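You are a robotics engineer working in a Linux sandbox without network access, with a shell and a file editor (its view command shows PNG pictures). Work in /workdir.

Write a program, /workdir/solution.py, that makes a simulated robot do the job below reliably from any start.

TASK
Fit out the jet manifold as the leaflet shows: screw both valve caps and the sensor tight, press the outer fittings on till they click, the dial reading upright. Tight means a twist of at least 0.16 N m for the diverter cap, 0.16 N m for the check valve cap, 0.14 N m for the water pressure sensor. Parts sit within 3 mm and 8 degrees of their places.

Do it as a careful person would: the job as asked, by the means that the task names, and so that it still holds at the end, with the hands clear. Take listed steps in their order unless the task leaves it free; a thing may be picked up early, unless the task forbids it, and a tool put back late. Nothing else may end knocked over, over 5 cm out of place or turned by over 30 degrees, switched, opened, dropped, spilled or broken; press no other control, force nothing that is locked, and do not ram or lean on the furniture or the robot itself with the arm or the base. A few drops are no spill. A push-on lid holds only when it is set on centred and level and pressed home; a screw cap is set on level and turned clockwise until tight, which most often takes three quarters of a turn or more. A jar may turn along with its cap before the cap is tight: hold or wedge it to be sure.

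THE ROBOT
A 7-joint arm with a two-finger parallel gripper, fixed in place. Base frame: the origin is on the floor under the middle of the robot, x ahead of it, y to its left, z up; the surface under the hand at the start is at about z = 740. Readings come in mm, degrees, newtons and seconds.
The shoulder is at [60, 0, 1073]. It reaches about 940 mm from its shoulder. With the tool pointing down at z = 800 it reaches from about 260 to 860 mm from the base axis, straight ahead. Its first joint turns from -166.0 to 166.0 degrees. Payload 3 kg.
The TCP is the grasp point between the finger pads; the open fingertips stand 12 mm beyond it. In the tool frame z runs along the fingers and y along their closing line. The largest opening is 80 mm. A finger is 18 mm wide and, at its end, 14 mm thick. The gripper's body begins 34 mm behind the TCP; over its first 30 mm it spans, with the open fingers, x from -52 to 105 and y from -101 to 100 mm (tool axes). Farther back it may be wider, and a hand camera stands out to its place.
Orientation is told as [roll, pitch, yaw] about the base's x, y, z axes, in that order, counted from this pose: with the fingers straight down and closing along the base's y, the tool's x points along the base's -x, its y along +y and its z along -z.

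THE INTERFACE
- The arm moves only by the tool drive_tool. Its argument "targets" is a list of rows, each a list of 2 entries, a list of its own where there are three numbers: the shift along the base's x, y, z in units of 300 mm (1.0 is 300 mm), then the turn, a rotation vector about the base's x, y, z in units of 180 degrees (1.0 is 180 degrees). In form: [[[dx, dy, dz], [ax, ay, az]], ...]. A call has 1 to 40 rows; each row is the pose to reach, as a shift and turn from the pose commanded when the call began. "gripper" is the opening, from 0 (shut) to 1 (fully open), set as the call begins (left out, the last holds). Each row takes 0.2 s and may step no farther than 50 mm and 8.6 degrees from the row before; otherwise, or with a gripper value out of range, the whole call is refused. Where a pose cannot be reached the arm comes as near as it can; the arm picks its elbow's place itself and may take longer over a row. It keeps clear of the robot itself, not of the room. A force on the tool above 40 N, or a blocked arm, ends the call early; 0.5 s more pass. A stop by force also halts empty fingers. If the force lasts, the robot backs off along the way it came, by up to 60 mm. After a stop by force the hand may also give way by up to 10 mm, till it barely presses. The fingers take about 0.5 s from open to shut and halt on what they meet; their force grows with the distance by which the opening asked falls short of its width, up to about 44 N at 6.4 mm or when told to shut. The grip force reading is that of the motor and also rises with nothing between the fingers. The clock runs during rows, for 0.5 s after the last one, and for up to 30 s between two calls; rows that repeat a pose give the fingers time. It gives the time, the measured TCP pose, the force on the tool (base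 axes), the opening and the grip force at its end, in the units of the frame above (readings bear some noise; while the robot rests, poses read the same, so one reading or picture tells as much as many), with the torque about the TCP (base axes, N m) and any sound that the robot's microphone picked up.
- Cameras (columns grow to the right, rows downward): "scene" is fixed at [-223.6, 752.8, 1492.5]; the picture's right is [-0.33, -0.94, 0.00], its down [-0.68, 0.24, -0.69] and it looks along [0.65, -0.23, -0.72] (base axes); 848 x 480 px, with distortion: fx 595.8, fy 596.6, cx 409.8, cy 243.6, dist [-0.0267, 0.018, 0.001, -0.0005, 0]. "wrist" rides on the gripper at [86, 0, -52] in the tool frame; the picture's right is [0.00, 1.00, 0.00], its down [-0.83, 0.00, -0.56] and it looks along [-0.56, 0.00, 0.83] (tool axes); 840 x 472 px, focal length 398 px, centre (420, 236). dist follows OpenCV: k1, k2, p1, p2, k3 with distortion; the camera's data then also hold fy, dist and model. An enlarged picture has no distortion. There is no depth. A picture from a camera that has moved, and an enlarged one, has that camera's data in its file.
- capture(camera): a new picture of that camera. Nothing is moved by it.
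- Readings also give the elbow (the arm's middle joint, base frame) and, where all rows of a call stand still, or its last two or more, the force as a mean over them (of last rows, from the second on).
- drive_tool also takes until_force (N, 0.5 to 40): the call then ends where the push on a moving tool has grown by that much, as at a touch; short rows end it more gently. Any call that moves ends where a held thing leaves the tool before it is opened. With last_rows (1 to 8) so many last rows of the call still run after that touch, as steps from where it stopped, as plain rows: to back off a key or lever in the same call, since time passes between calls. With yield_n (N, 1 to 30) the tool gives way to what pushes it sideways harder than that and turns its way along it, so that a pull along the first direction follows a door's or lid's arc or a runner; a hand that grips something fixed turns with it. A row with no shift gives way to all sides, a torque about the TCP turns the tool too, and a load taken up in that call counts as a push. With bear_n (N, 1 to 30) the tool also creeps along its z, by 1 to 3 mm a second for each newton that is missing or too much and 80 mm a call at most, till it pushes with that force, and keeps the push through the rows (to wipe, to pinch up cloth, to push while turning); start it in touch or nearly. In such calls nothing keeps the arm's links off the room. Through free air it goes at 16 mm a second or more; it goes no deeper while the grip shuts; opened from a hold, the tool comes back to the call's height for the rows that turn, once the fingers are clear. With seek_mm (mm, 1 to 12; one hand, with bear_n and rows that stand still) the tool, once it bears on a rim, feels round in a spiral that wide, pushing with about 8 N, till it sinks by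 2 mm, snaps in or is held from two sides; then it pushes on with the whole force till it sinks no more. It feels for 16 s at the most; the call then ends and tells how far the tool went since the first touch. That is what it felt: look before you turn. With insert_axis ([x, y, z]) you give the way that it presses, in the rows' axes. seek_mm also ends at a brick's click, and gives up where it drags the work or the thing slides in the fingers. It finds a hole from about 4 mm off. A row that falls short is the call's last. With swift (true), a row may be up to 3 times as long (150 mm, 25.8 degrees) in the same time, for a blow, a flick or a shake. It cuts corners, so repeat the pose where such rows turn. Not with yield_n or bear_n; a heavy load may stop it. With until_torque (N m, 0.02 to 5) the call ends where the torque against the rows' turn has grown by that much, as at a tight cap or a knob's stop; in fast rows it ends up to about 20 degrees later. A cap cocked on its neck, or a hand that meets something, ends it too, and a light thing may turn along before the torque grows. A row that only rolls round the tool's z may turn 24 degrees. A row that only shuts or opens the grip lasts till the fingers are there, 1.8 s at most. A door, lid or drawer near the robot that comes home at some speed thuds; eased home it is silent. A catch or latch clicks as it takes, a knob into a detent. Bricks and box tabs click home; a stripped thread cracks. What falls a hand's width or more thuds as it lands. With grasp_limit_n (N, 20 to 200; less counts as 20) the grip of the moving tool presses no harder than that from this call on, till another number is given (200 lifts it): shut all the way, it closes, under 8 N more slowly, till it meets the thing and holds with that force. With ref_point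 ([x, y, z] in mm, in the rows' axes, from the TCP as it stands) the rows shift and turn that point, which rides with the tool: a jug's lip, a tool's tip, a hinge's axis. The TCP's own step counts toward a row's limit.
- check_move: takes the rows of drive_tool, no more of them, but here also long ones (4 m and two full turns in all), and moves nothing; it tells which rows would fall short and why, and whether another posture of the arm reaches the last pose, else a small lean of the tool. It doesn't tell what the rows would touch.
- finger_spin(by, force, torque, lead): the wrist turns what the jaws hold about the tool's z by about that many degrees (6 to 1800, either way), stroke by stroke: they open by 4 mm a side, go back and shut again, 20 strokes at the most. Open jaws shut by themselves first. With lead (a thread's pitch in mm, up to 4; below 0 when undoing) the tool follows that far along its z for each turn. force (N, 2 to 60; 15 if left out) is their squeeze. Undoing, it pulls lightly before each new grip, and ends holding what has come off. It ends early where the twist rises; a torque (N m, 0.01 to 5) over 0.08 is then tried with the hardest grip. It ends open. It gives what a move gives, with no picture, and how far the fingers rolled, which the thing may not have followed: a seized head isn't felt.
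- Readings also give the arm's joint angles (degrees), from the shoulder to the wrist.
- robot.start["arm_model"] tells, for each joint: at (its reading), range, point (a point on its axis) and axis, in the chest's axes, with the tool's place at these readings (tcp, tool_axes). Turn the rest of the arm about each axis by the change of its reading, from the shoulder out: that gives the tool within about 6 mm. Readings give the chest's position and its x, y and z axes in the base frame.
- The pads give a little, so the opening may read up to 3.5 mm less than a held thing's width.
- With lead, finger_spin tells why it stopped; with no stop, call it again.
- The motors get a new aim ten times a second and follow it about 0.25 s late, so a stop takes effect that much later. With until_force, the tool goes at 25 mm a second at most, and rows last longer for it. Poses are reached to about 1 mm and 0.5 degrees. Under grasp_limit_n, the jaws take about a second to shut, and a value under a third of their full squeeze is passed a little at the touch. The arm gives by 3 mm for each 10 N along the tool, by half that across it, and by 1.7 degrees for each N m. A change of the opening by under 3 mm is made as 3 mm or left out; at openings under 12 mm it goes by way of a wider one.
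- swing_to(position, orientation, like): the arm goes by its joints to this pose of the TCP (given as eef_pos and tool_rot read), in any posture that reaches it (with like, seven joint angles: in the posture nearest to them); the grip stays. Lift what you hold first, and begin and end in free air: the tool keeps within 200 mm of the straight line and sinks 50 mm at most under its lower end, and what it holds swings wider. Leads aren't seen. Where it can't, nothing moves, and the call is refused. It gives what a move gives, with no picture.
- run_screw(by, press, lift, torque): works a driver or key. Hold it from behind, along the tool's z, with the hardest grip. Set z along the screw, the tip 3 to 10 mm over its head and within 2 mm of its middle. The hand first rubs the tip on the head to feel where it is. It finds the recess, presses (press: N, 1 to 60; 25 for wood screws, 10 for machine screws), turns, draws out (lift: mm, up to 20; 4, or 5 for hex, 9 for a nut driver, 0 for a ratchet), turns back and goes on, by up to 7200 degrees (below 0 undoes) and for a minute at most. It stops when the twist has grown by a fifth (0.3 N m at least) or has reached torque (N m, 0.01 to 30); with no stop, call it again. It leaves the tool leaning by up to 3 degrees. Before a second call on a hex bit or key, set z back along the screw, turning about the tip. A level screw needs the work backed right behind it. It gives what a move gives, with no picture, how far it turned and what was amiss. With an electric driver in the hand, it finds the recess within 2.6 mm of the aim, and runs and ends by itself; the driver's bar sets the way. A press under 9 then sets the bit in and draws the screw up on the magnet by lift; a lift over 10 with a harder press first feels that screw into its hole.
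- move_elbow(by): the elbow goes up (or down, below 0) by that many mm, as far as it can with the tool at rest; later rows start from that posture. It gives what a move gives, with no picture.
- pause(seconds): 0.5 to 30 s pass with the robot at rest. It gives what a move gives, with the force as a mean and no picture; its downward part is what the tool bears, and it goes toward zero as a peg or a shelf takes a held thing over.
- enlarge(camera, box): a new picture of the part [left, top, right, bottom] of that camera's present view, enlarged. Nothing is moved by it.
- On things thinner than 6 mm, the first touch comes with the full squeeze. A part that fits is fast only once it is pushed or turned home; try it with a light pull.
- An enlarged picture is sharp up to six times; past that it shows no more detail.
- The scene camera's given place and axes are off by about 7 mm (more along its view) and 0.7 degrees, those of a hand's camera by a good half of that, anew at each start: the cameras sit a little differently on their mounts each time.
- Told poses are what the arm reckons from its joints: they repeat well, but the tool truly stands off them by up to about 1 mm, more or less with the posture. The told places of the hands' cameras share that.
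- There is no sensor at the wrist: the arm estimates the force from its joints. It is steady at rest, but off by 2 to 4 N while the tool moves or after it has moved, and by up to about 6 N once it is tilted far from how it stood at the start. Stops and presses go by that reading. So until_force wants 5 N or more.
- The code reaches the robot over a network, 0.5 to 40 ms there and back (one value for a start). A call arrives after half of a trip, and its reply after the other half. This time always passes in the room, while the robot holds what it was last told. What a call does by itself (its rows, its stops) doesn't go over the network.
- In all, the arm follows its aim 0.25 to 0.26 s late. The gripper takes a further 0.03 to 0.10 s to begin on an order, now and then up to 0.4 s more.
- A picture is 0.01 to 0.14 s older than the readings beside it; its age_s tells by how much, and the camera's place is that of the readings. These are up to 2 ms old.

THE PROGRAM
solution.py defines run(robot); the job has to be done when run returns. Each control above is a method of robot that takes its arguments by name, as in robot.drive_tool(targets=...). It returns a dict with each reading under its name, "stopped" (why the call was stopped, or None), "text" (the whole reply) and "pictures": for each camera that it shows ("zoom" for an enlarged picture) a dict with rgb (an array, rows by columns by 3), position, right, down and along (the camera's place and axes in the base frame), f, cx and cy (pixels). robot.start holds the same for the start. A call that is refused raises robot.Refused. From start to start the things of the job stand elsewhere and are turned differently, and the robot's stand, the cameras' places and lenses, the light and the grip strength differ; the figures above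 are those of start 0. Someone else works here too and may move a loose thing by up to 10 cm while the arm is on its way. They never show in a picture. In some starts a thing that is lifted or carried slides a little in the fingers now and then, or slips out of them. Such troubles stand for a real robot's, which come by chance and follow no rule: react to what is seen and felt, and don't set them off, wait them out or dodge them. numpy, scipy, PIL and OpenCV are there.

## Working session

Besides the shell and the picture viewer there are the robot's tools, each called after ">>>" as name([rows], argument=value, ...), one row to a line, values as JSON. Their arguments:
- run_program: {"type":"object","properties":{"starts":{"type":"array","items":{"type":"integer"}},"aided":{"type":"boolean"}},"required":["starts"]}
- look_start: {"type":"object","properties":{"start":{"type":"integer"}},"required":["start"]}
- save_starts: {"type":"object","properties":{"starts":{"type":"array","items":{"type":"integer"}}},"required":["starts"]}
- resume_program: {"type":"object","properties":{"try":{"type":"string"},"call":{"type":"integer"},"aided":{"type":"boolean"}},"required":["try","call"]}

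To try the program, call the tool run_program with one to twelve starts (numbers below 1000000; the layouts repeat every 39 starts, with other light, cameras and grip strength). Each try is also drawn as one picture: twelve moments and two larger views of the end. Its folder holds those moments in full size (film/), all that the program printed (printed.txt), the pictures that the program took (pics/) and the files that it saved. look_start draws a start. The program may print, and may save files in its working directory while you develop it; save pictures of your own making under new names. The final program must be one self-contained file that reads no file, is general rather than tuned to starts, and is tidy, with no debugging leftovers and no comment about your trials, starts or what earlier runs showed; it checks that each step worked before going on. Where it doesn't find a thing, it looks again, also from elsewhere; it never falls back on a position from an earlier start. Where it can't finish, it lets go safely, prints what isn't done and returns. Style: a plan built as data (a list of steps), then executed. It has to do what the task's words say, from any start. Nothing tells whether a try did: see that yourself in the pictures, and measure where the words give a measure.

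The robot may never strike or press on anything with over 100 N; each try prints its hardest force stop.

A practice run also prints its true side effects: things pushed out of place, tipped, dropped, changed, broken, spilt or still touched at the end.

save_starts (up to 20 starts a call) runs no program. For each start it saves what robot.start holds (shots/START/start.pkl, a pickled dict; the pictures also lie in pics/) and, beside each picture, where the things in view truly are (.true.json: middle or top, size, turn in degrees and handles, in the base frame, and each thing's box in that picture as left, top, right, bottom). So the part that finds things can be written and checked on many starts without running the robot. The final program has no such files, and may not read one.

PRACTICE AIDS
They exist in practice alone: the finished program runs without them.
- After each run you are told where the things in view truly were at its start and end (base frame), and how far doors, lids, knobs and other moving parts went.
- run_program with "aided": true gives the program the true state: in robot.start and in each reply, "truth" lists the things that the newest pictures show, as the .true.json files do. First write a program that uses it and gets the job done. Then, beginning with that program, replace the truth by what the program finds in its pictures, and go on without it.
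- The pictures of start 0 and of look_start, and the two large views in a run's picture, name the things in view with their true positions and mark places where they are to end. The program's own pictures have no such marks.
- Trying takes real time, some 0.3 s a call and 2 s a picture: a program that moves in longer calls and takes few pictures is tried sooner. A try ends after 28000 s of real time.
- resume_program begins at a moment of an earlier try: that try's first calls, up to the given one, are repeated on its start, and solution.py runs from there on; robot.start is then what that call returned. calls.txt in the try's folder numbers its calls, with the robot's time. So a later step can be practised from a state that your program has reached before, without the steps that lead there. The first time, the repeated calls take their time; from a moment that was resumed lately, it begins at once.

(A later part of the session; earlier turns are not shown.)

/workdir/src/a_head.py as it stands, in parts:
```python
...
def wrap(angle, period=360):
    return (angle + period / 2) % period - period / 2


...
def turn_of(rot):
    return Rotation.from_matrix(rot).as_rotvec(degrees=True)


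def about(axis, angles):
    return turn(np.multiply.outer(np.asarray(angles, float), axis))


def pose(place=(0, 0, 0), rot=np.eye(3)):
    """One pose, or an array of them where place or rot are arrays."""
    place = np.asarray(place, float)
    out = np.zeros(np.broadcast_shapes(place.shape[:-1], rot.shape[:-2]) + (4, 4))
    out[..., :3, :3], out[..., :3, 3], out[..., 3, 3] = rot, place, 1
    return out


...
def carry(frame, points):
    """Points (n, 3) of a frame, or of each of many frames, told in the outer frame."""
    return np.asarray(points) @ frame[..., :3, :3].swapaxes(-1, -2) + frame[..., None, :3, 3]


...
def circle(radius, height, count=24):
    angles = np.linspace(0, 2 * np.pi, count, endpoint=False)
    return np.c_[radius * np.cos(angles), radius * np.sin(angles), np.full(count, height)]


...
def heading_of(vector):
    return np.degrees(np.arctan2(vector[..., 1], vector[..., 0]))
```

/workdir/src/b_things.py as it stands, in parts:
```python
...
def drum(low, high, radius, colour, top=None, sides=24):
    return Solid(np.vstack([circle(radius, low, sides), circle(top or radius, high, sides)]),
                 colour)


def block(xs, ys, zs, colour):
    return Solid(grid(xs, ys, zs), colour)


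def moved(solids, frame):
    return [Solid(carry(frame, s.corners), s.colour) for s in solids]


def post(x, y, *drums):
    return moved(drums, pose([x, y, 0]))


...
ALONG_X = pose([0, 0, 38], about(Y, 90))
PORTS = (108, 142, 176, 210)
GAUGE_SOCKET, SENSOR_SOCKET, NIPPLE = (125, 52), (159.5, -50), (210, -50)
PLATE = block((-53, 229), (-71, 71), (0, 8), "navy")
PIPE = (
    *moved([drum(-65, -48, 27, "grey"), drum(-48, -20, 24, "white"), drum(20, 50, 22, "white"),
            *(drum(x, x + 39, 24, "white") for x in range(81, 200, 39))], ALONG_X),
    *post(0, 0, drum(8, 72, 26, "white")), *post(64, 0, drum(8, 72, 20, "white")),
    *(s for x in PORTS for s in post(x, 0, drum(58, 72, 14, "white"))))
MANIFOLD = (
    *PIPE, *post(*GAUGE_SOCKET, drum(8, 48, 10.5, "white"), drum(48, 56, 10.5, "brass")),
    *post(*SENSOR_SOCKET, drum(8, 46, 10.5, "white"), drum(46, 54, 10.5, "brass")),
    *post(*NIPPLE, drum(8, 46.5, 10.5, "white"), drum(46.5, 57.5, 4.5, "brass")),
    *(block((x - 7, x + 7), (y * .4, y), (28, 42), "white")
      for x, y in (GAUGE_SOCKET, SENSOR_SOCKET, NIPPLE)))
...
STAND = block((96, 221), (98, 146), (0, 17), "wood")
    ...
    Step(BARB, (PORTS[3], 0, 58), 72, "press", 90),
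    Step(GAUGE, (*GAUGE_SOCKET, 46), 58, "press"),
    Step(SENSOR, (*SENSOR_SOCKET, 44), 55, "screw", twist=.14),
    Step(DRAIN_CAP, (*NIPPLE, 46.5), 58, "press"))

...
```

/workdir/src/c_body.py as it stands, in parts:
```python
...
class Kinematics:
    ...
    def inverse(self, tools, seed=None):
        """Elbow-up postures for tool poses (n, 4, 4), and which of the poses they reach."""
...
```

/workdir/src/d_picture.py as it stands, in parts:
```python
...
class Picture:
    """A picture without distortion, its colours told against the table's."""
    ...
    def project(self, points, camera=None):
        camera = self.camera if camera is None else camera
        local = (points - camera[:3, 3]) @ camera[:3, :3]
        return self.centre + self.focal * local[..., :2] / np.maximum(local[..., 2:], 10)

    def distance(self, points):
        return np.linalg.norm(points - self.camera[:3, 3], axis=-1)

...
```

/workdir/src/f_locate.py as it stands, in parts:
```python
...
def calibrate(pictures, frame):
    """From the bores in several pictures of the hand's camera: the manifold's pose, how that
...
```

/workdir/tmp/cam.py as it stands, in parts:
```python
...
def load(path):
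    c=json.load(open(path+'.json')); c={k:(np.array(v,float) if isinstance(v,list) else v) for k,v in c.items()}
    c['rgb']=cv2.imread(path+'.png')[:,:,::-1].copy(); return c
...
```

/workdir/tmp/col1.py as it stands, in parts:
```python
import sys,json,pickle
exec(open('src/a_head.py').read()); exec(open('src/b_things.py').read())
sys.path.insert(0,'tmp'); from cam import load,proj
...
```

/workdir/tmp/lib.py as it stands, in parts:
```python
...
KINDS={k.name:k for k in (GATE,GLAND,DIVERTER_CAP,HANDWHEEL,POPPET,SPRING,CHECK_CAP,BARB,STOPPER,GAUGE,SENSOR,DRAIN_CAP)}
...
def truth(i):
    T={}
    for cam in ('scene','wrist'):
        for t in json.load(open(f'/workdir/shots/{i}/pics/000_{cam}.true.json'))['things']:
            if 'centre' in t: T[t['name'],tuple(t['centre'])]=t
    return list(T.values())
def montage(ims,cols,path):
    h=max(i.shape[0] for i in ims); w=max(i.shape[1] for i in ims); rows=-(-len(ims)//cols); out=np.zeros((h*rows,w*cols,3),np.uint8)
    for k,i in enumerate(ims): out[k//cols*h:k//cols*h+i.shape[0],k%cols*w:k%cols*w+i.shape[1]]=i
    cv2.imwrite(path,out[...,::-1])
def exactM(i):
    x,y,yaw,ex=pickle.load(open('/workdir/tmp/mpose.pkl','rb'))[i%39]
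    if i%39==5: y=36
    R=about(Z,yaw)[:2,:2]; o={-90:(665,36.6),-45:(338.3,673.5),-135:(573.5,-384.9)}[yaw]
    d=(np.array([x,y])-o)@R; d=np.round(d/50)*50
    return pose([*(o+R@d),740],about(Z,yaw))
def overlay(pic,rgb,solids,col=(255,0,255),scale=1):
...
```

```bash
cd /workdir; cat tmp/lib.py tmp/p1.py tmp/c1.py dev/exp_arm.py dev/exp_m.py dev/e1.py dev/e2.py; ls runs; ls shots/5 shots/5/pics
```

```text
import sys,json,pickle,glob,time,os
for f in sorted(glob.glob('/workdir/src/[a-x]_*.py')): exec(compile(open(f).read(),f,'exec'))
np.set_printoptions(suppress=True,linewidth=200)
KINDS={k.name:k for k in (GATE,GLAND,DIVERTER_CAP,HANDWHEEL,POPPET,SPRING,CHECK_CAP,BARB,STOPPER,GAUGE,SENSOR,DRAIN_CAP)}
def true_pose(t):
    k=KINDS[t['name']]; L=t['size'][2]
    if t['tilt']<20: R=about(Z,t['yaw'])
    else: R=about(Z,t['yaw']+(-180 if k is SENSOR else -90))@about(Y,t['tilt'])@about(Z,90)
    return pose(np.array(t['centre'])-R[:,2]*L/2,R)
def start(i): return pickle.load(open(f'/workdir/shots/{i}/start.pkl','rb'))
def truth(i):
    T={}
    for cam in ('scene','wrist'):
        for t in json.load(open(f'/workdir/shots/{i}/pics/000_{cam}.true.json'))['things']:
            if 'centre' in t: T[t['name'],tuple(t['centre'])]=t
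    return list(T.values())
def montage(ims,cols,path):
    h=max(i.shape[0] for i in ims); w=max(i.shape[1] for i in ims); rows=-(-len(ims)//cols); out=np.zeros((h*rows,w*cols,3),np.uint8)
    for k,i in enumerate(ims): out[k//cols*h:k//cols*h+i.shape[0],k%cols*w:k%cols*w+i.shape[1]]=i
    cv2.imwrite(path,out[...,::-1])
def exactM(i):
    x,y,yaw,ex=pickle.load(open('/workdir/tmp/mpose.pkl','rb'))[i%39]
    if i%39==5: y=36
    R=about(Z,yaw)[:2,:2]; o={-90:(665,36.6),-45:(338.3,673.5),-135:(573.5,-384.9)}[yaw]
    d=(np.array([x,y])-o)@R; d=np.round(d/50)*50
    return pose([*(o+R@d),740],about(Z,yaw))
def overlay(pic,rgb,solids,col=(255,0,255),scale=1):
    for s in solids:
        c=s.corners
        if ((c-pic.camera[:3,3])@pic.camera[:3,2]).min()<15: continue
        q=(pic.project(c)+.5)*scale-.5
        if len(c)==8:
            for a in range(8):
                for b in (1,2,4):
                    if not a&b: cv2.line(rgb,*[tuple(np.int32(np.clip(q[k],-1e5,1e5)*16)) for k in (a,a|b)],col,1,cv2.LINE_AA,4)
        else:
            cv2.polylines(rgb,[cv2.convexHull(np.int32(q*16)),np.int32(q[len(q)//2:]*16)],True,col,1,cv2.LINE_AA,4)
    return rgb
exec(open('tmp/lib.py').read())
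LETGO={GATE:0,GLAND:3,DIVERTER_CAP:6,POPPET:2,SPRING:4,CHECK_CAP:6,SENSOR:6}
allp=[]
for i in map(int,sys.argv[1:]):
    t0=time.time(); M=exactM(i); pl=Planner(Kinematics(start(i)),M); parts=[Part(KINDS[t['name']],inverse(M)@true_pose(t)) for t in truth(i) if t['name'] in KINDS]
    out=[]
    for st in PLAN:
        cand=[p for p in parts if p.kind is st.kind and not p.fitted]
        if not cand: out.append('?'); continue
        sp=np.arange(0,360,10) if st.kind is not GAUGE else np.array([0.])
        goals=pose(np.add(st.place,[0,0,LETGO.get(st.kind,0)]),about(Z,sp)); res=[]
        for p in cand:
            H=Heights([o for o in parts if o is not p]); m=pl.move(p,goals,np.zeros(len(goals)),st.entry-st.place[2]+15,H)
            res.append((m.cost if m else np.inf,p,m,H))
        c,p,m,H=min(res,key=lambda r:r[0])
        if c>9:
            h,_=pl.picks(p,H,True); out.append(f"{st.kind.name[-7:]}{p.middle.round().astype(int)}:{c:.0f}/{h.cost.min() if len(h.cost) else np.inf:.0f}")
        elif st.how=='screw' and st.kind is not SENSOR and lean_of(m.place)<179: out.append(f'{st.kind.name[:5]}lean')
        p.pose=pose(st.place); p.fitted=True
    print(i,len(parts),round(time.time()-t0),*out,flush=True)
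exec(open('tmp/lib.py').read())
log=pickle.load(open('runs/008_start14/log.pkl','rb'))
P=[Picture(l[3],np.array([146,178,164.])) for l in log]
M0=pose([718,133,740],about(Z,-89))
t=time.time(); M,mount,e=calibrate([P[i] for i in (0,7,8,9,14)],M0); print(M[:3,3],heading_of(M[:3,0]),mount[:3,3],turn_of(mount[:3,:3]),e,time.time()-t)
ims=[]
for i in (0,7,8,9,10,14):
    P[i].camera=inverse(M)@P[i].told@mount; ims.append(overlay(P[i],log[i][3]['rgb'].copy(),(*MANIFOLD,PLATE,STAND)))
montage(ims,2,'tmp/a.png')
def proj(c,P):
    P=np.asarray(P,float)-c['position']; z=P@c['along']; return np.stack([c['cx']+c['f']*(P@c['right'])/z,c['cy']+c['f']*(P@c['down'])/z],-1)
class Arm:
    def __init__(s,robot):
        s.r=robot; s.k=Kinematics(robot.start); s.take(robot.start); s.pc,s.Rc=s.p,s.R
    def take(s,o):
        s.o=o; s.p=np.array(o['eef_pos'],float); s.R=rot_of(o['tool_rot']); s.q=np.array(o['joint angles']); return o
    def show(s,tag,p=None,R=None):
        o=s.o; p=s.pc if p is None else p; R=s.Rc if R is None else R
        print(tag,'t',o['time'],'p',s.p.round(1),'err',(s.p-p).round(1),rv(s.R@R.T).round(1),'F',o['wrist_force'],'T',o['ft_torque'],'w',o['grip_width'],o['grip_force'],o['stopped'] or '',{k:v for k,v in o.items() if k not in KNOWN})
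    def swing(s,p,R):
        q,ok=s.k.inverse(np.array([p],float),R[None])
        s.take(s.r.swing_to(position=[float(v) for v in p],orientation=[float(v) for v in rpy_of(R)],like=[float(v) for v in q[0]])); s.pc,s.Rc=np.array(p,float),R
        s.show('swing'); print('   ik',ok,q[0].round(),s.q.round())
    def go(s,p,R=None,step=30,ang=6,hold=0,**k):
        R=s.Rc if R is None else R; p=np.array(p,float)
        d=p-s.pc; w=rv(R@s.Rc.T); n=max(1,math.ceil(np.linalg.norm(d)/step),math.ceil(np.linalg.norm(w)/ang))
        f=[i/n for i in range(1,n+1)]+[1]*hold
        o=s.take(s.r.drive_tool(targets=[[list(map(float,d*i/300)),list(map(float,w*i/180))] for i in f],**k))
        s.pc,s.Rc=p,R; s.show('go')
        if o['stopped']: s.pc,s.Rc=s.p,s.R
        return o
    def pause(s,t=.5): s.take(s.r.pause(seconds=t)); s.show('pause')
    def look(s,P,yaw,el,dist):
        R=turn(Z*yaw)@turn(Y*(el-56))@DOWN
        s.swing(np.array(P,float)-R@np.array([-0.562,0,0.827])*dist-R@np.array([86,0,-52.]),R)
    def shot(s,P=None,w=280):
        if P is None: o=s.r.capture(camera='wrist')
        else:
            A=s.R@np.array([[0,1,0],[-.827,0,-.562],[-.562,0,.827]]).T
            u,v=proj(dict(position=s.p+s.R@[86,0,-52],right=A[:,0],down=A[:,1],along=A[:,2],f=397.7,cx=420,cy=236),P); h=w*472/840
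            u=min(max(u,w/2),840-w/2); v=min(max(v,h/2),472-h/2)
            o=s.r.enlarge(camera='wrist',box=[int(u-w/2),int(v-h/2),int(u+w/2),int(v+h/2)])
        LOG.append((P,s.p.copy(),s.R.copy(),list(o['pictures'].values())[0])); return o
LOG=[]
KNOWN={'stopped','text','time','eef_pos','tool_rot','wrist_force','ft_torque','grip_width','grip_force','joint angles','elbow',"joints allow a turn about the tool's z of",'chest position','chest axes','pictures','truth'}
np.set_printoptions(suppress=True)
class Exp(Arm):
    def __init__(s,robot,M):
        super().__init__(robot); s.RM=turn(Z*M[2]); s.oM=np.array([M[0],M[1],740.]); s.T=robot.start.get('truth')
        s.quiet=False
    def W(s,p): return s.RM@np.array(p,float)+s.oM
    def Mf(s,p): return (np.array(p,float)-s.oM)@s.RM
    def RR(s,yaw,tilt=0): return s.RM@turn(Z*yaw)@turn(Y*tilt)@DOWN
    def show(s,tag,p=None,R=None):
        o=s.o
        print(tag,'t',o['time'],'M',s.Mf(s.p).round(1),'err',((s.p-s.pc)@s.RM).round(1),(rv(s.R@s.Rc.T)@s.RM).round(1),'F',(np.array(o['wrist_force'])@s.RM).round(1),'T',(np.array(o['ft_torque'])@s.RM).round(2),'w',o['grip_width'],o['grip_force'],(o['stopped'] or '')[:70],{k:v for k,v in o.items() if k not in KNOWN and not k.startswith('stop') and k!='mean force'} or '')
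    def things(s,fresh=True):
        if fresh: s.T=s.r.capture(camera='scene').get('truth')
        T=s.T['things'] if isinstance(s.T,dict) else s.T
        return [t for t in T if 'centre' in t]
    def tell(s,*names):
        T=s.o.get('truth') or []
        T=T['things'] if isinstance(T,dict) else T
        for t in T:
            if t['name'] in names: print('     TRUE',t['name'],s.Mf(t['centre']).round(1),'yaw',t['yaw'],'tilt',t['tilt'],t.get('foot_top_z'),'in hand',((np.array(t['centre'])-s.p)@s.R).round(1))
    def find(s,name,k=0): return [t for t in s.things(False) if t['name']==name][k]
    def grip(s,w,**k): return s.go(s.pc,gripper=float(w/80),**k)
    def pick(s,name,h,yaw,open_w,up=150,**k):
        c=s.Mf(s.find(name)['centre']); print('== pick',name,c)
        s.swing(s.W([c[0],c[1],up]),s.RR(yaw)); s.go(s.W([c[0],c[1],h+25]),gripper=open_w/80); s.go(s.W([c[0],c[1],h]),step=10,hold=1)
        s.grip(0,**k); s.tell(name); s.go(s.W([c[0],c[1],up])); s.tell(name)
    def text(s): print('     TEXT',s.o['text'].replace('\n',' | ')[:900])

    def near(s,name,xy):
        return min((t for t in s.things(False) if t['name']==name),key=lambda t:np.linalg.norm(s.Mf(t['centre'])[:2]-xy))
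    def tell1(s,name):
        T=s.o.get('truth') or []; T=T['things'] if isinstance(T,dict) else T
        T=[t for t in T if t['name']==name]
        if T:
            t=min(T,key=lambda t:np.linalg.norm(t['centre']-s.p)); print('     TRUE',t['name'],s.Mf(t['centre']).round(1),'yaw',t['yaw'],'tilt',t['tilt'],t.get('foot_top_z'),'in hand',((np.array(t['centre'])-s.p)@s.R).round(1))
    def pick_lying(s,name,xy,length,h,dyaw,tilt=45,open_w=45):
        t=s.near(name,xy); az=t['yaw']+dyaw; d=turn(Z*az)@X; dip=np.radians(t['tilt']-90); ax=d*np.cos(dip)-Z*np.sin(dip)
        b=np.array(t['centre'])-ax*length/2; g=b+ax*h; g[2]=max(g[2],740+16.5)
        R=turn(Z*az)@turn(Y*tilt)@DOWN
        print('== pick',name,s.Mf(b).round(1),az,R[:,2].round(2))
        s.swing(g+Z*130,R); s.go(g+Z*30,gripper=open_w/80); s.go(g,step=10,hold=1); s.grip(0); s.tell1(name)
        s.bt,s.at=(b-s.p)@s.R,ax@s.R; s.go(g+Z*170); s.tell1(name)
    def upright(s,yaw):
        ang=np.degrees(np.arctan2(s.at[0],-s.at[2])); R=s.RR(yaw,ang)
        if (R@s.at)[2]<.99: R=s.RR(yaw,-ang)
        print('   axis',(R@s.at).round(2),ang); return R
def run(robot):
    a=Exp(robot,(714.85,136.64,-90.03)); W=a.W
    n='diverter gate'
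    a.pick(n,66,90,40,up=190)
    a.swing(W([0,0,160]),a.RR(90)); a.tell(n)
    a.go(W([0,0,143]),hold=2); a.tell(n)
    a.go(W([0,0,80]),step=4,until_force=8); a.text(); a.tell(n)
    a.pause(); a.grip(30); a.tell(n); a.go(W([0,0,170])); a.tell(n)
    n='stem gland'
    a.pick(n,22,90,50,up=190)
    a.swing(W([0,0,150]),a.RR(90)); a.tell(n)
    a.go(W([0,0,130]),hold=2); a.tell(n)
    a.go(W([0,0,75]),step=4,until_force=8); a.text(); a.tell(n)
    a.go(a.pc,hold=8,bear_n=25); a.text(); a.tell(n)
    a.pause(); a.grip(35); a.tell(n); a.go(W([0,0,170])); a.tell(n)
    n='diverter cap'
    a.pick(n,14,90,80,up=150)
    a.swing(W([0,0,150]),a.RR(90)); a.tell(n)
    a.go(W([0,0,125]),hold=2); a.tell(n)
    a.go(W([0,0,65]),step=4,until_force=8); a.text(); a.tell(n)
    a.pause()
    a.take(robot.finger_spin(by=720,force=15,torque=0.3,lead=3)); a.pc,a.Rc=a.p,a.R; a.show('spin'); a.text(); a.tell(n)
    a.grip(80); a.go(W([0,0,170])); a.tell(n)
    n='valve handwheel'
    a.pick(n,20,90,60,up=150)
    a.swing(W([0,0,150]),a.RR(90)); a.tell(n)
    a.go(W([0,0,130]),hold=2); a.tell(n)
    a.go(W([0,0,90]),step=4,until_force=8); a.text(); a.tell(n)
    a.go(a.pc,hold=8,bear_n=25); a.text(); a.tell(n)
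    a.pause(); a.grip(60); a.tell(n); a.go(W([0,0,190])); a.tell(n)
    a.look(W([30,0,70]),20,35,200); a.shot(W([30,0,80]),400)
def run(robot):
    a=Exp(robot,(714.85,136.64,-90.03)); W=a.W; a.things()
    n='check valve poppet'
    a.pick(n,44,90,40,up=170)
    a.swing(W([64,0,170]),a.RR(30)); a.tell(n)
    a.go(W([64,0,125]),hold=2); a.tell(n)
    a.go(W([64,0,70]),step=4,until_force=8); a.tell(n)
    a.grip(20); a.tell(n); a.go(W([64,0,190])); a.tell(n)
    n='hose barb'
    a.pick_lying(n,(261,-156),52,38,-90)
    R=a.upright(90); o=R@a.bt
    a.swing(W([108,0,150])-o,R); a.tell1(n); a.shot()
    a.go(W([108,0,80])-o,hold=2); a.tell1(n); a.shot()
    a.go(W([108,0,52])-o,step=4,until_force=8); a.tell1(n)
    a.go(W([108,0,50])-o,step=2,until_force=28); a.tell1(n); a.pause()
    a.grip(22); a.tell1(n); a.go(a.pc-R[:,2]*50); a.go(a.pc+Z*80); a.tell1(n)
    n='blanking stopper'
    a.pick_lying(n,(223,-264),36,30,-90)
    R=a.upright(110); o=R@a.bt
    a.swing(W([176,0,150])-o,R); a.tell1(n); a.shot()
    a.go(W([176,1.5,80])-o,hold=2); a.tell1(n)
    a.go(W([176,1.5,52])-o,step=4,until_force=8); a.tell1(n)
    a.go(W([176,1.5,50])-o,step=2,until_force=28); a.tell1(n); a.pause()
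    a.grip(28); a.tell1(n); a.go(a.pc-R[:,2]*50); a.go(a.pc+Z*80); a.tell1(n)
    n='pressure gauge'
    t=a.find(n); up=t['yaw']+90+90.03
    print('dial-up in M',up)
    y=wrap(0+up-90)
    a.pick(n,34,y,70,up=170)
    a.swing(W([125,52,170]),a.RR(0)); a.tell(n)
    a.go(W([125,52,100]),hold=2); a.tell(n)
    a.go(W([125,52,65]),step=4,until_force=8); a.tell(n)
    a.go(a.pc,hold=8,bear_n=25); a.tell(n)
    a.grip(55); a.tell(n); a.go(W([125,52,190])); a.tell(n)
    n='drain cap'
    a.pick(n,16,90,45,up=170)
    a.swing(W([210,-50,170]),a.RR(90)); a.tell(n)
    a.go(W([210,-50,85]),hold=2); a.tell(n)
    a.go(W([210,-50,55]),step=4,until_force=8); a.tell(n)
    a.go(a.pc,hold=8,bear_n=25); a.tell(n)
    a.grip(35); a.tell(n); a.go(W([210,-50,190])); a.tell(n)
    a.look(W([160,0,70]),90,50,200); a.shot()
003_start0
004_start5
005_start5
006_start5
007_start5
008_start14
009_start14
010_start14
011_start14
012_start1
012_start2
012_start3
012_start4
shots/5:
pics
start.pkl

shots/5/pics:
000_scene.json
000_scene.png
000_scene.true.json
000_wrist.json
000_wrist.png
000_wrist.true.json
```

View /workdir/start0/pics/000_scene.png

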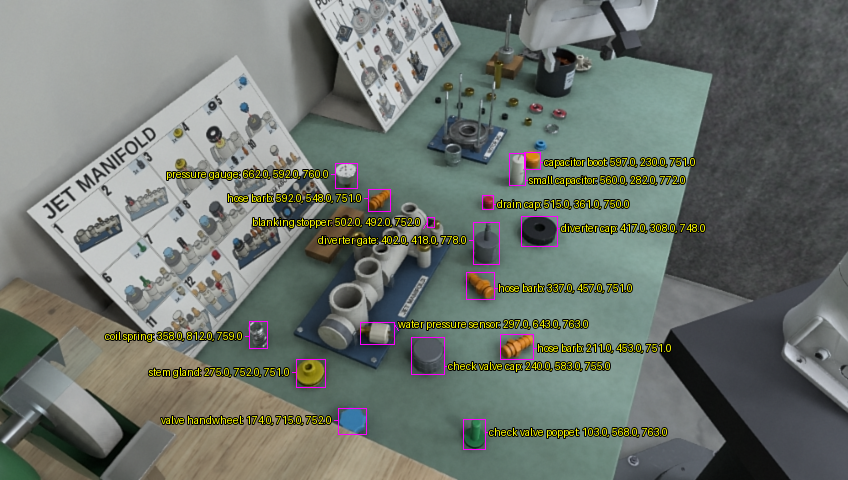

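```bash
cd /workdir; cat > tmp/c2.py <<'E'
exec(open('tmp/lib.py').read())
log=pickle.load(open('runs/008_start14/log.pkl','rb'))
P=[Picture(l[3],np.array([146,178,164.])) for l in log]
M0=pose([718,133,740],about(Z,-89))
M,mount,e=calibrate([P[i] for i in (0,7,8,9,14)],M0)
for i,p in enumerate(P):
    p.camera=inverse(M)@p.told@mount
    print(i,p.camera[:3,3].round(),p.camera[:3,2].round(2),round(p.focal))
E
python3 tmp/c2.py; python3 - <<'E'
import pickle
log=pickle.load(open('/workdir/runs/007_start5/log.pkl','rb'))
for i,l in enumerate(log): print(i,l[3]['position'],l[3]['along'],l[3]['f'])
E
```

```text
0 [ 186. -204.  321.] [ 0.    0.56 -0.83] 398
1 [ 310. -116.  239.] [ 0.    0.56 -0.83] 2227
2 [229.   3. 260.] [ 0.31  0.11 -0.94] 2227
3 [ 175. -321.  244.] [ 0.    0.56 -0.83] 2227
4 [ 405. -333.   92.] [-0.79  0.56 -0.25] 2227
5 [  60. -246.  236.] [ 0.    0.55 -0.83] 2208
6 [ 289. -258.   84.] [-0.79  0.56 -0.25] 2227
7 [  76. -202.  309.] [ 0.    0.56 -0.83] 398
8 [202. -35. 309.] [-0.56  0.   -0.83] 398
9 [-63. -35. 359.] [ 0.55 -0.01 -0.83] 398
10 [-16. -96. 450.] [-0.56  0.01 -0.83] 398
11 [-47. -29. 450.] [-0.48  0.28 -0.83] 398
12 [289. -79. 381.] [ 0.48  0.27 -0.83] 398
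13 [281. -15. 421.] [ 0.55 -0.   -0.83] 398
14 [137. -99. 483.] [ 0.    0.55 -0.83] 398
0 [ 561.3 -101.7 1023.5] [ 0.558   0.0367 -0.8291] 397.7
1 [ 561.3 -101.7 1023.5] [ 0.558   0.0367 -0.8291] 1188.0
2 [ 561.3 -101.7 1023.5] [ 0.558   0.0367 -0.8291] 1188.0
3 [ 561.3 -101.7 1023.5] [ 0.558   0.0367 -0.8291] 1193.0
4 [ 491.6 -107.1  954.1] [ 0.8169  0.0568 -0.5741] 397.7
5 [ 491.6 -107.1  954.1] [ 0.8169  0.0568 -0.5741] 1188.0
6 [ 491.6 -107.1  954.1] [ 0.8169  0.0569 -0.5741] 1193.0
7 [ 491.6 -107.1  954.1] [ 0.8169  0.0569 -0.5741] 1188.0
8 [ 687.1  -94.1 1069. ] [ 0.0895  0.0083 -0.9959] 397.7
9 [ 687.1  -94.1 1069. ] [ 0.0895  0.0083 -0.9959] 1188.0
10 [ 687.1  -94.1 1069. ] [ 0.0896  0.0083 -0.9959] 1193.0
11 [ 687.2  -94.1 1069. ] [ 0.0896  0.0083 -0.9959] 1188.0
12 [ 636.7 -224.6 1023. ] [ 0.2793  0.4858 -0.8283] 397.7
13 [ 636.7 -224.6 1023. ] [ 0.2793  0.4858 -0.8283] 1193.0
14 [ 636.7 -224.6 1023. ] [ 0.2792  0.4858 -0.8283] 1193.0
15 [ 636.7 -224.6 1023. ] [ 0.2792  0.4857 -0.8283] 1193.0
16 [ 722.6 -243.4 1023.3] [-0.0393  0.5608 -0.827 ] 397.7
17 [ 722.6 -243.4 1023.3] [-0.0393  0.5608 -0.827 ] 1188.0
18 [ 722.6 -243.4 1023.3] [-0.0393  0.5608 -0.827 ] 1193.0
19 [ 722.6 -243.4 1023.3] [-0.0393  0.5608 -0.827 ] 1188.0
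20 [ 614.1   23.3 1024.1] [ 0.3615 -0.4323 -0.8261] 397.7
21 [ 614.2   23.3 1024. ] [ 0.3615 -0.4322 -0.8261] 1193.0
22 [ 614.2   23.4 1023.8] [ 0.3615 -0.4322 -0.8261] 1193.0
23 [ 614.2   23.5 1023.7] [ 0.3614 -0.4322 -0.8262] 1193.0
24 [ 702.3   59.2 1023.4] [ 0.0376 -0.5595 -0.828 ] 397.7
25 [ 702.3   59.2 1023.4] [ 0.0376 -0.5595 -0.828 ] 1193.0
26 [ 702.3   59.2 1023.4] [ 0.0376 -0.5595 -0.828 ] 1193.0
27 [ 702.3   59.2 1023.4] [ 0.0377 -0.5596 -0.828 ] 1193.0
28 [697.  117.9 971.2] [ 0.0538 -0.7718 -0.6336] 397.7
29 [697.  117.8 971.3] [ 0.0537 -0.7719 -0.6336] 1193.0
30 [697.  117.7 971.3] [ 0.0537 -0.7719 -0.6335] 1193.0
31 [697.  117.7 971.3] [ 0.0536 -0.7719 -0.6335] 1193.0
32 [376.3  78.1 944.2] [ 0.5479  0.1182 -0.8283] 1670.2
33 [271.3  56.6 914.3] [ 0.8301  0.1812 -0.5274] 1661.1
34 [568.3 150.9 917.2] [ 0.5516  0.1411 -0.8221] 2085.5
35 [475.  125.8 887.9] [ 0.8187  0.2144 -0.5328] 2085.5
36 [507.6   9.8 928.2] [ 0.5613  0.0139 -0.8275] 2085.5
37 [399.2   9.1 899.3] [ 0.8472  0.0236 -0.5307] 2085.5
38 [513.9 103.  924. ] [ 0.5501  0.1147 -0.8272] 2087.8
39 [407.6  83.9 896.4] [ 0.8298  0.165  -0.5332] 2085.5
40 [ 325.7 -119.4  914.4] [ 0.5239 -0.1961 -0.8289] 2085.5
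41 [223.8 -82.3 884.5] [ 0.7943 -0.2959 -0.5305] 2087.8
42 [692.6  64.1 965.8] [ 0.5593  0.0504 -0.8274] 2085.5
43 [ 510.  -173.5  920.4] [ 0.5308 -0.1828 -0.8276] 2085.5
44 [ 406.3 -139.2  892.1] [ 0.8033 -0.2722 -0.5298] 2085.5
45 [501.5  60.7 916. ] [ 0.5582  0.0807 -0.8257] 2085.5
46 [393.4  48.6 886.9] [ 0.8401  0.1031 -0.5325] 2085.5
47 [416.  -89.9 916.1] [ 0.5516 -0.125  -0.8247] 2085.5
48 [310.6 -66.8 887.6] [ 0.8306 -0.1782 -0.5277] 2085.5
49 [380.  -24.7 915.8] [ 0.5639 -0.0456 -0.8246] 2085.5
50 [272.5 -18.2 887.4] [ 0.8482 -0.0609 -0.5263] 2085.5
51 [ 568.4 -180.8  918.1] [ 0.5343 -0.1741 -0.8272] 2085.5
52 [ 465.4 -149.8  888.7] [ 0.8038 -0.2645 -0.5328] 2085.5
53 [ 661.9 -259.8  975. ] [ 0.5244 -0.206  -0.8262] 2085.5
54 [623.   -6.8 978.2] [ 0.5628 -0.0069 -0.8266] 2085.5
55 [ 444.3 -193.5  916.1] [ 0.5112 -0.233  -0.8274] 2085.5
56 [ 343.8 -150.5  887.2] [ 0.7789 -0.3437 -0.5245] 2085.5
```

```bash
cd /workdir; python3 - <<'E'
import re
s=open('src/b_things.py').read()
old=s[s.index("    *moved([drum(-65"):s.index("    *post(0, 0, drum(8, 72, 26")]
new='''    *moved([drum(-52, -38, 27, "grey"), drum(-38, -20, 24, "white"), drum(20, 50, 22, "white"),
            *(drum(x, x + 37, 24, "white") for x in range(81, 200, 37))], ALONG_X),
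'''
open('src/b_things.py','w').write(s.replace(old,new))
E
cat > tmp/c3.py <<'E'
exec(open('tmp/lib.py').read())
log=pickle.load(open('runs/007_start5/log.pkl','rb'))
P=[Picture(l[3],np.array([146,178,164.])) for l in log[:32]]
M0=exactM(5)
M,mount,e=calibrate([P[i] for i in (0,4,8,12,16,20,24,28)],M0); print(M[:3,3],heading_of(M[:3,0]),mount[:3,3],turn_of(mount[:3,:3]),e)
pickle.dump((M,mount),open('tmp/cal7.pkl','wb'))
ims=[]
for i in map(int,sys.argv[1:]):
    P[i].camera=inverse(M)@P[i].told@mount; ims.append(overlay(P[i],log[i][3]['rgb'].copy(),(*MANIFOLD,PLATE,STAND)))
montage(ims,2,'tmp/a.png')
E
python3 tmp/c3.py 5 6 9 10 17 26
```

```text
[715.04923435  35.62165864 740.30020201] -89.98355993048261 [-1.35280421  4.61301779  2.25781338] [-0.09338298 -0.27803223 -0.06471375] 0.4108840066961534
```

View /workdir/tmp/a.png

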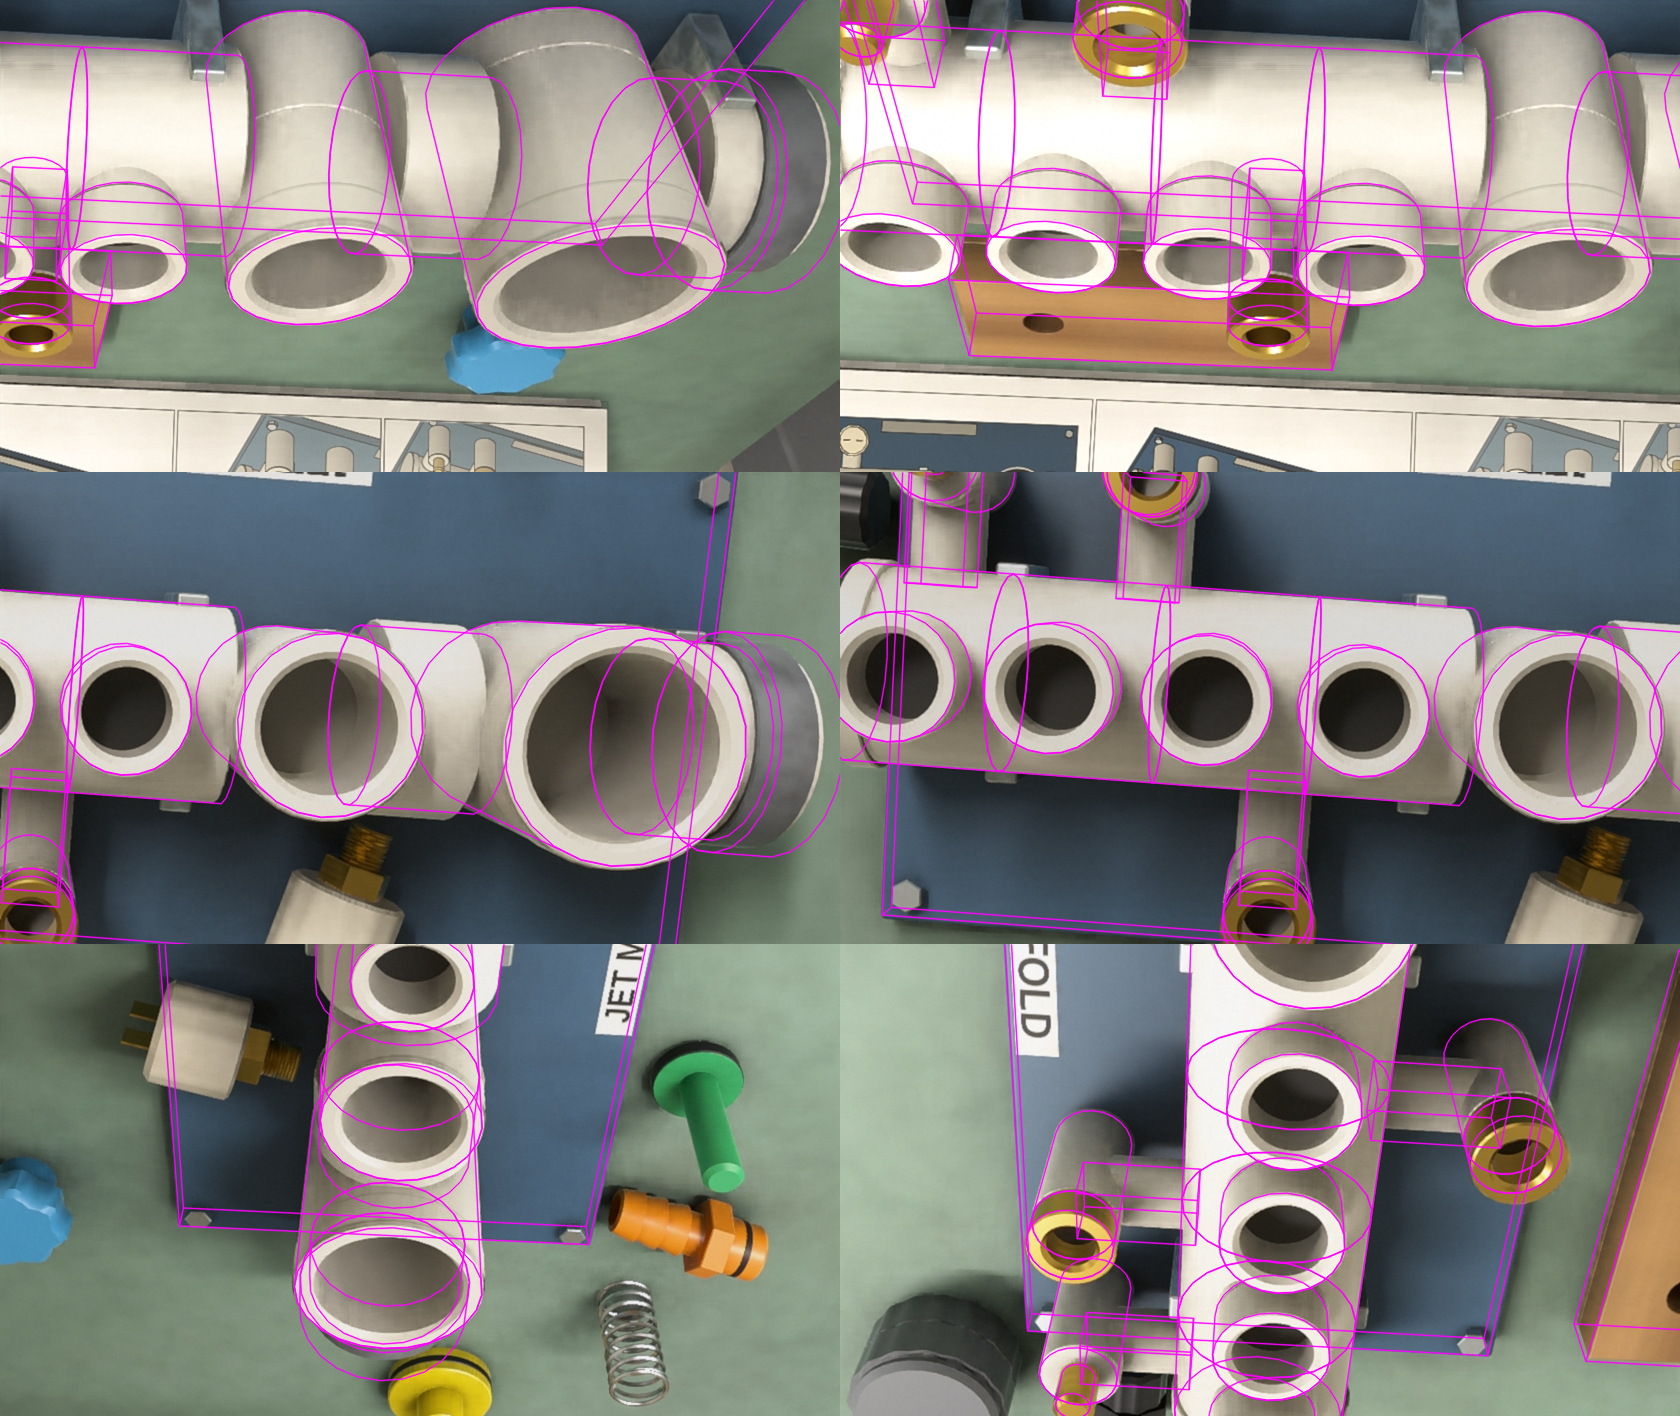

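```bash
cd /workdir; cat > tmp/c4.py <<'E'
exec(open('tmp/lib.py').read())
log=pickle.load(open('runs/007_start5/log.pkl','rb'))
P=[Picture(l[3],np.array([146,178,164.])) for l in log[:32]]
M,mount=pickle.load(open('tmp/cal7.pkl','rb'))
for p in P: p.camera=inverse(M)@p.told@mount
rows=[]
cands=eval(sys.argv[1])
for c,rings in cands:
    ims=[]
    for i,p in enumerate(P):
        if p.focal<1000: continue
        q=p.project(np.array(c,float))
        if not ((q>45)&(q<p.size-45)).all(): continue
        s=3; h=int(18*p.focal/p.distance(np.array(c,float))); s=140/h
        A=np.array([[s,0,140-s*q[0]],[0,s,140-s*q[1]]])
        im=cv2.warpAffine(log[i][3]['rgb'],A,(280,280),flags=cv2.INTER_CUBIC)
        for r,z in rings:
            pts=p.project(circle(r,z,32)+[c[0],c[1],0])@A[:,:2].T+A[:,2]
            for t in pts: cv2.circle(im,tuple(np.int32(t*16)),20,(255,0,255),-1,cv2.LINE_AA,4)
        cv2.putText(im,str(i),(3,14),0,.5,(255,255,255))
        ims.append(im)
    ims=ims[:6]+[np.zeros((280,280,3),np.uint8)]*max(0,6-len(ims)); rows+=ims
montage(rows,6,'tmp/a.png')
E
python3 tmp/c4.py "[((125,52,60),[(11,60),(6,60)]),((159.5,-50,54),[(10.5,54),(6,54)]),((210,-50,52),[(10.5,46.5),(4.5,57.5)])]"
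```

```text
(no output)
```

View /workdir/tmp/a.png

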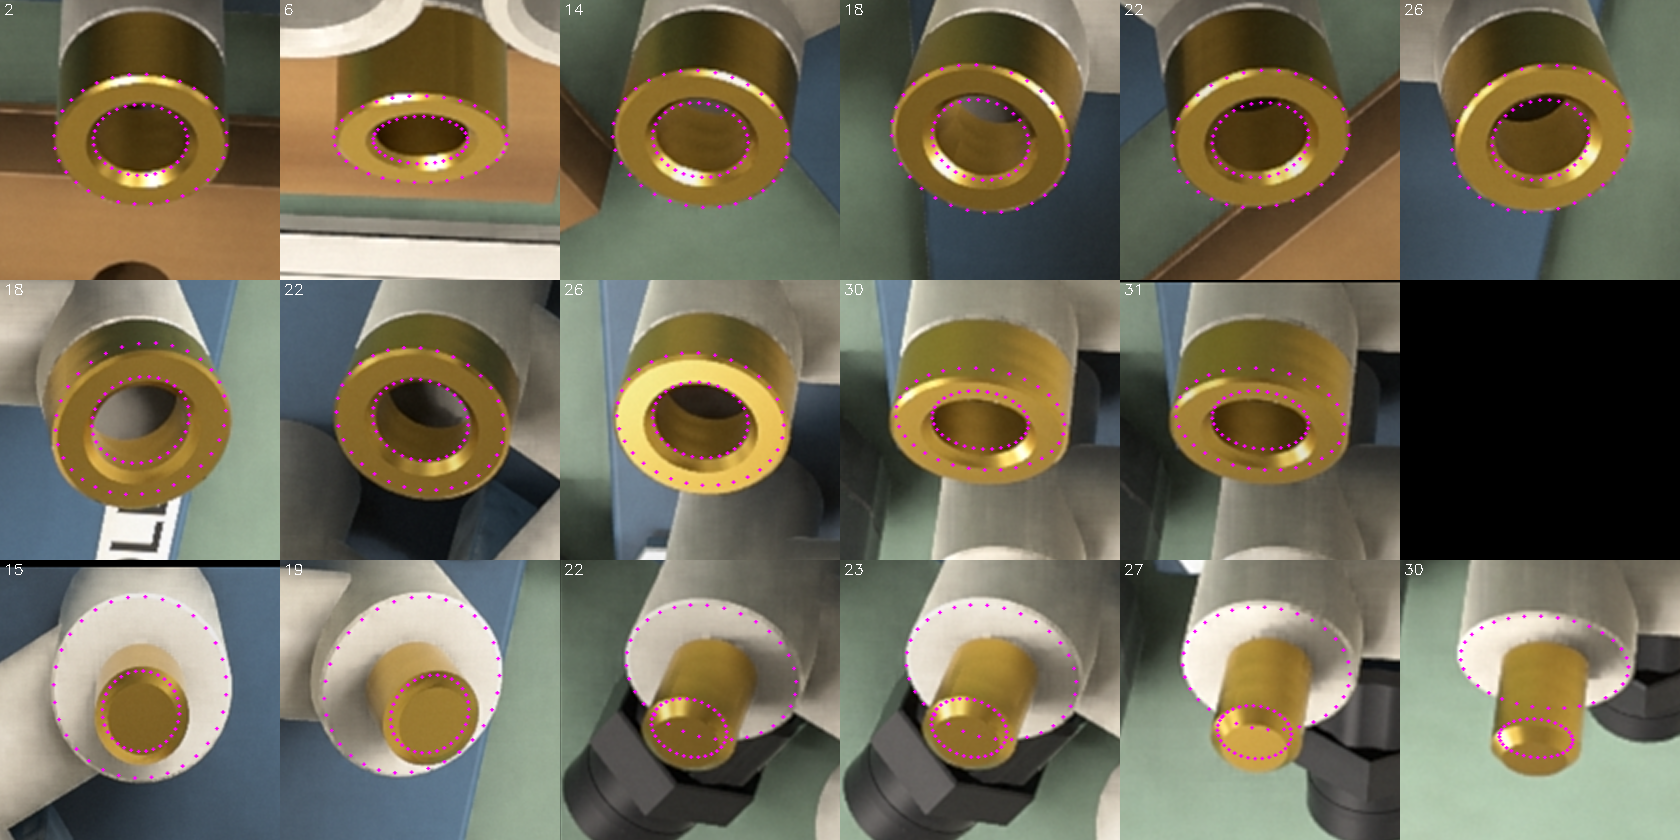

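```bash
cd /workdir; python3 - <<'E'
s=open('src/b_things.py').read()
old=s[s.index("GAUGE_SOCKET, SENSOR_SOCKET, NIPPLE ="):s.index("LABEL = ")]
new='''GAUGE_SOCKET, SENSOR_SOCKET, NIPPLE = (125, 52), (159, -50), (210, -50)
PLATE = block((-53, 229), (-71, 71), (0, 8), "navy")
PIPE = (
    *moved([drum(-50, -39, 25, "grey"), drum(-39, -20, 24, "white"), drum(20, 50, 24, "white"),
            *(drum(x, x + 37.5, 24, "white") for x in np.arange(81, 200, 37.5))], ALONG_X),
    *post(0, 0, drum(8, 72, 26, "white")), *post(64, 0, drum(8, 72, 20, "white")),
    *(s for x in PORTS for s in post(x, 0, drum(58, 72, 14, "white"))))
MANIFOLD = (
    *PIPE, *post(*GAUGE_SOCKET, drum(8, 46, 11, "white"), drum(46, 60, 11, "brass")),
    *post(*SENSOR_SOCKET, drum(8, 46, 11, "white"), drum(46, 56, 11, "brass")),
    *post(*NIPPLE, drum(8, 46, 11, "white"), drum(46, 60, 5.3, "brass")),
    *(block((x - 8, x + 8), (y * .4, y), (28, 45), "white")
      for x, y in (GAUGE_SOCKET, SENSOR_SOCKET, NIPPLE)))
'''
s=s.replace(old,new).replace('(*GAUGE_SOCKET, 46), 58','(*GAUGE_SOCKET, 46), 60').replace('(*SENSOR_SOCKET, 44), 55','(*SENSOR_SOCKET, 46), 56').replace('(*NIPPLE, 46.5), 58','(*NIPPLE, 46), 60')
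open('src/b_things.py','w').write(s)
E
python3 tmp/c4.py "[((159,-50,56),[(11,56),(6,56)]),((210,-50,52),[(11,46),(5.3,60)])]"
python3 tmp/p1.py 0 1 2 3 4 5
```

```text
0 14 8  spring[-84 112  19]:inf/1 se barb[ 152 -154   11]:inf/0 se barb[  66 -246   11]:inf/0 stopper[244 -13  12]:inf/inf e gauge[287 171  20]:inf/3
1 14 7 diverlean  spring[-170  122   19]:inf/inf checklean se barb[307 -50  11]:inf/4 stopper[ 155 -156   12]:inf/0 se barb[251 -23  11]:inf/8  sensor[357  20  15]:9/1
2 14 6 diverlean checklean se barb[  18 -106   11]:inf/3 se barb[-73 104  11]:inf/inf se barb[ 296 -143   11]:inf/0  sensor[322   0  15]:inf/0
3 14 6 m gland[  4 106  11]:inf/1 diverlean  poppet[-140   90   23]:inf/inf  spring[-165 -133   19]:inf/1 stopper[385   9  12]:inf/3 se barb[ -90 -270   11]:inf/0  sensor[ 369 -100   15]:inf/1
4 14 8 checklean se barb[-159  -64   11]:inf/inf stopper[274  74  12]:inf/3 se barb[ -97 -118   11]:inf/1
5 14 7 diverlean checklean se barb[ 150 -189   11]:10/0 stopper[253 -40  12]:inf/inf se barb[ -39 -102   11]:inf/1  sensor[45 54 23]:inf/inf
```

View /workdir/tmp/a.png

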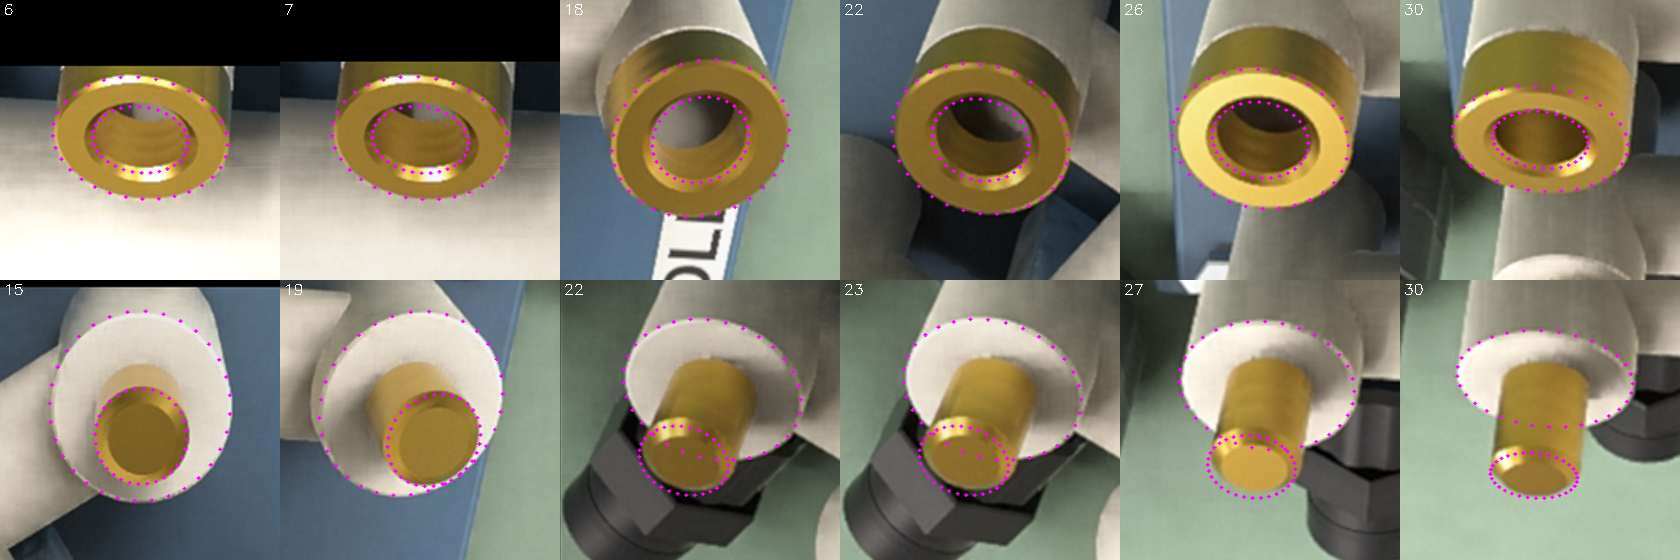

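```bash
cd /workdir; cat > tmp/q.py <<'E'
exec(open('tmp/lib.py').read())
names={}
for i in range(39):
    M=exactM(i)
    for t in truth(i):
        if t['name'] not in KINDS: names.setdefault(t['name'],[]).append((i,carry(inverse(M),[t['centre']])[0].round(),t['size'],round(wrap(t['yaw']-heading_of(M[:3,0]))),t.get('tilt')))
for n,v in names.items():
    print(n,len(v))
    if 'leaf' in n or 'sheet' in n or 'board' in n:
        for x in v: print('  ',x)
    else: print('  ',v[0],v[-1])
print(json.load(open('shots/0/pics/000_scene.true.json')).keys())
for t in json.load(open('shots/0/pics/000_scene.true.json'))['things']:
    if t['name'] not in KINDS: print(t)
E
python3 tmp/q.py | cut -c1-260
```

```text
Traceback (most recent call last):
  File "/workdir/tmp/q.py", line 6, in <module>
    if t['name'] not in KINDS: names.setdefault(t['name'],[]).append((i,carry(inverse(M),[t['centre']])[0].round(),t['size'],round(wrap(t['yaw']-heading_of(M[:3,0]))),t.get('tilt')))
                                                                                                                   ~^^^^^^^^
KeyError: 'size'
```

```bash
cd /workdir; sed -i "s/t\['size'\],round(wrap(t\['yaw'\]/t.get('size'),round(wrap(t.get('yaw',0)/" tmp/q.py; python3 tmp/q.py | cut -c1-260
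```

```text
small capacitor 15
   (0, array([ 434., -120.,   32.]), [25.0, 25.0, 63.0], 0, 0) (34, array([ 434., -120.,   32.]), [25.0, 25.0, 63.0], 0, 0)
capacitor boot 10
   (0, array([ 497., -131.,   11.]), [31.0, 31.0, 22.0], 0, 0) (34, array([ 497., -130.,   11.]), [31.0, 31.0, 22.0], 0, 0)
gauge stand 2
   (20, array([159., 122.,   8.]), [124.0, 48.0, 17.0], 0, 0) (38, array([159., 122.,   8.]), [124.0, 48.0, 17.0], 0, 0)
bench grinder switch 4
   (22, array([-493.,    8.,  188.]), None, 90, None) (35, array([-493.,    8.,  188.]), None, 90, None)
bench grinder wheels 4
   (22, array([-493.,   83.,  285.]), None, 90, None) (33, array([-493.,   83.,  285.]), None, 90, None)
dict_keys(['time_s', 'things'])
{'name': 'small capacitor', 'centre': [560.0, 282.0, 772.0], 'size': [25.0, 25.0, 63.0], 'yaw': -45.0, 'tilt': 0, 'foot_top_z': [740.0, 803.0], 'box': [509, 153, 525, 185]}
{'name': 'capacitor boot', 'centre': [597.0, 230.0, 751.0], 'size': [31.0, 31.0, 22.0], 'yaw': -45.0, 'tilt': 0, 'foot_top_z': [740.0, 762.0], 'box': [524, 152, 540, 169]}
```

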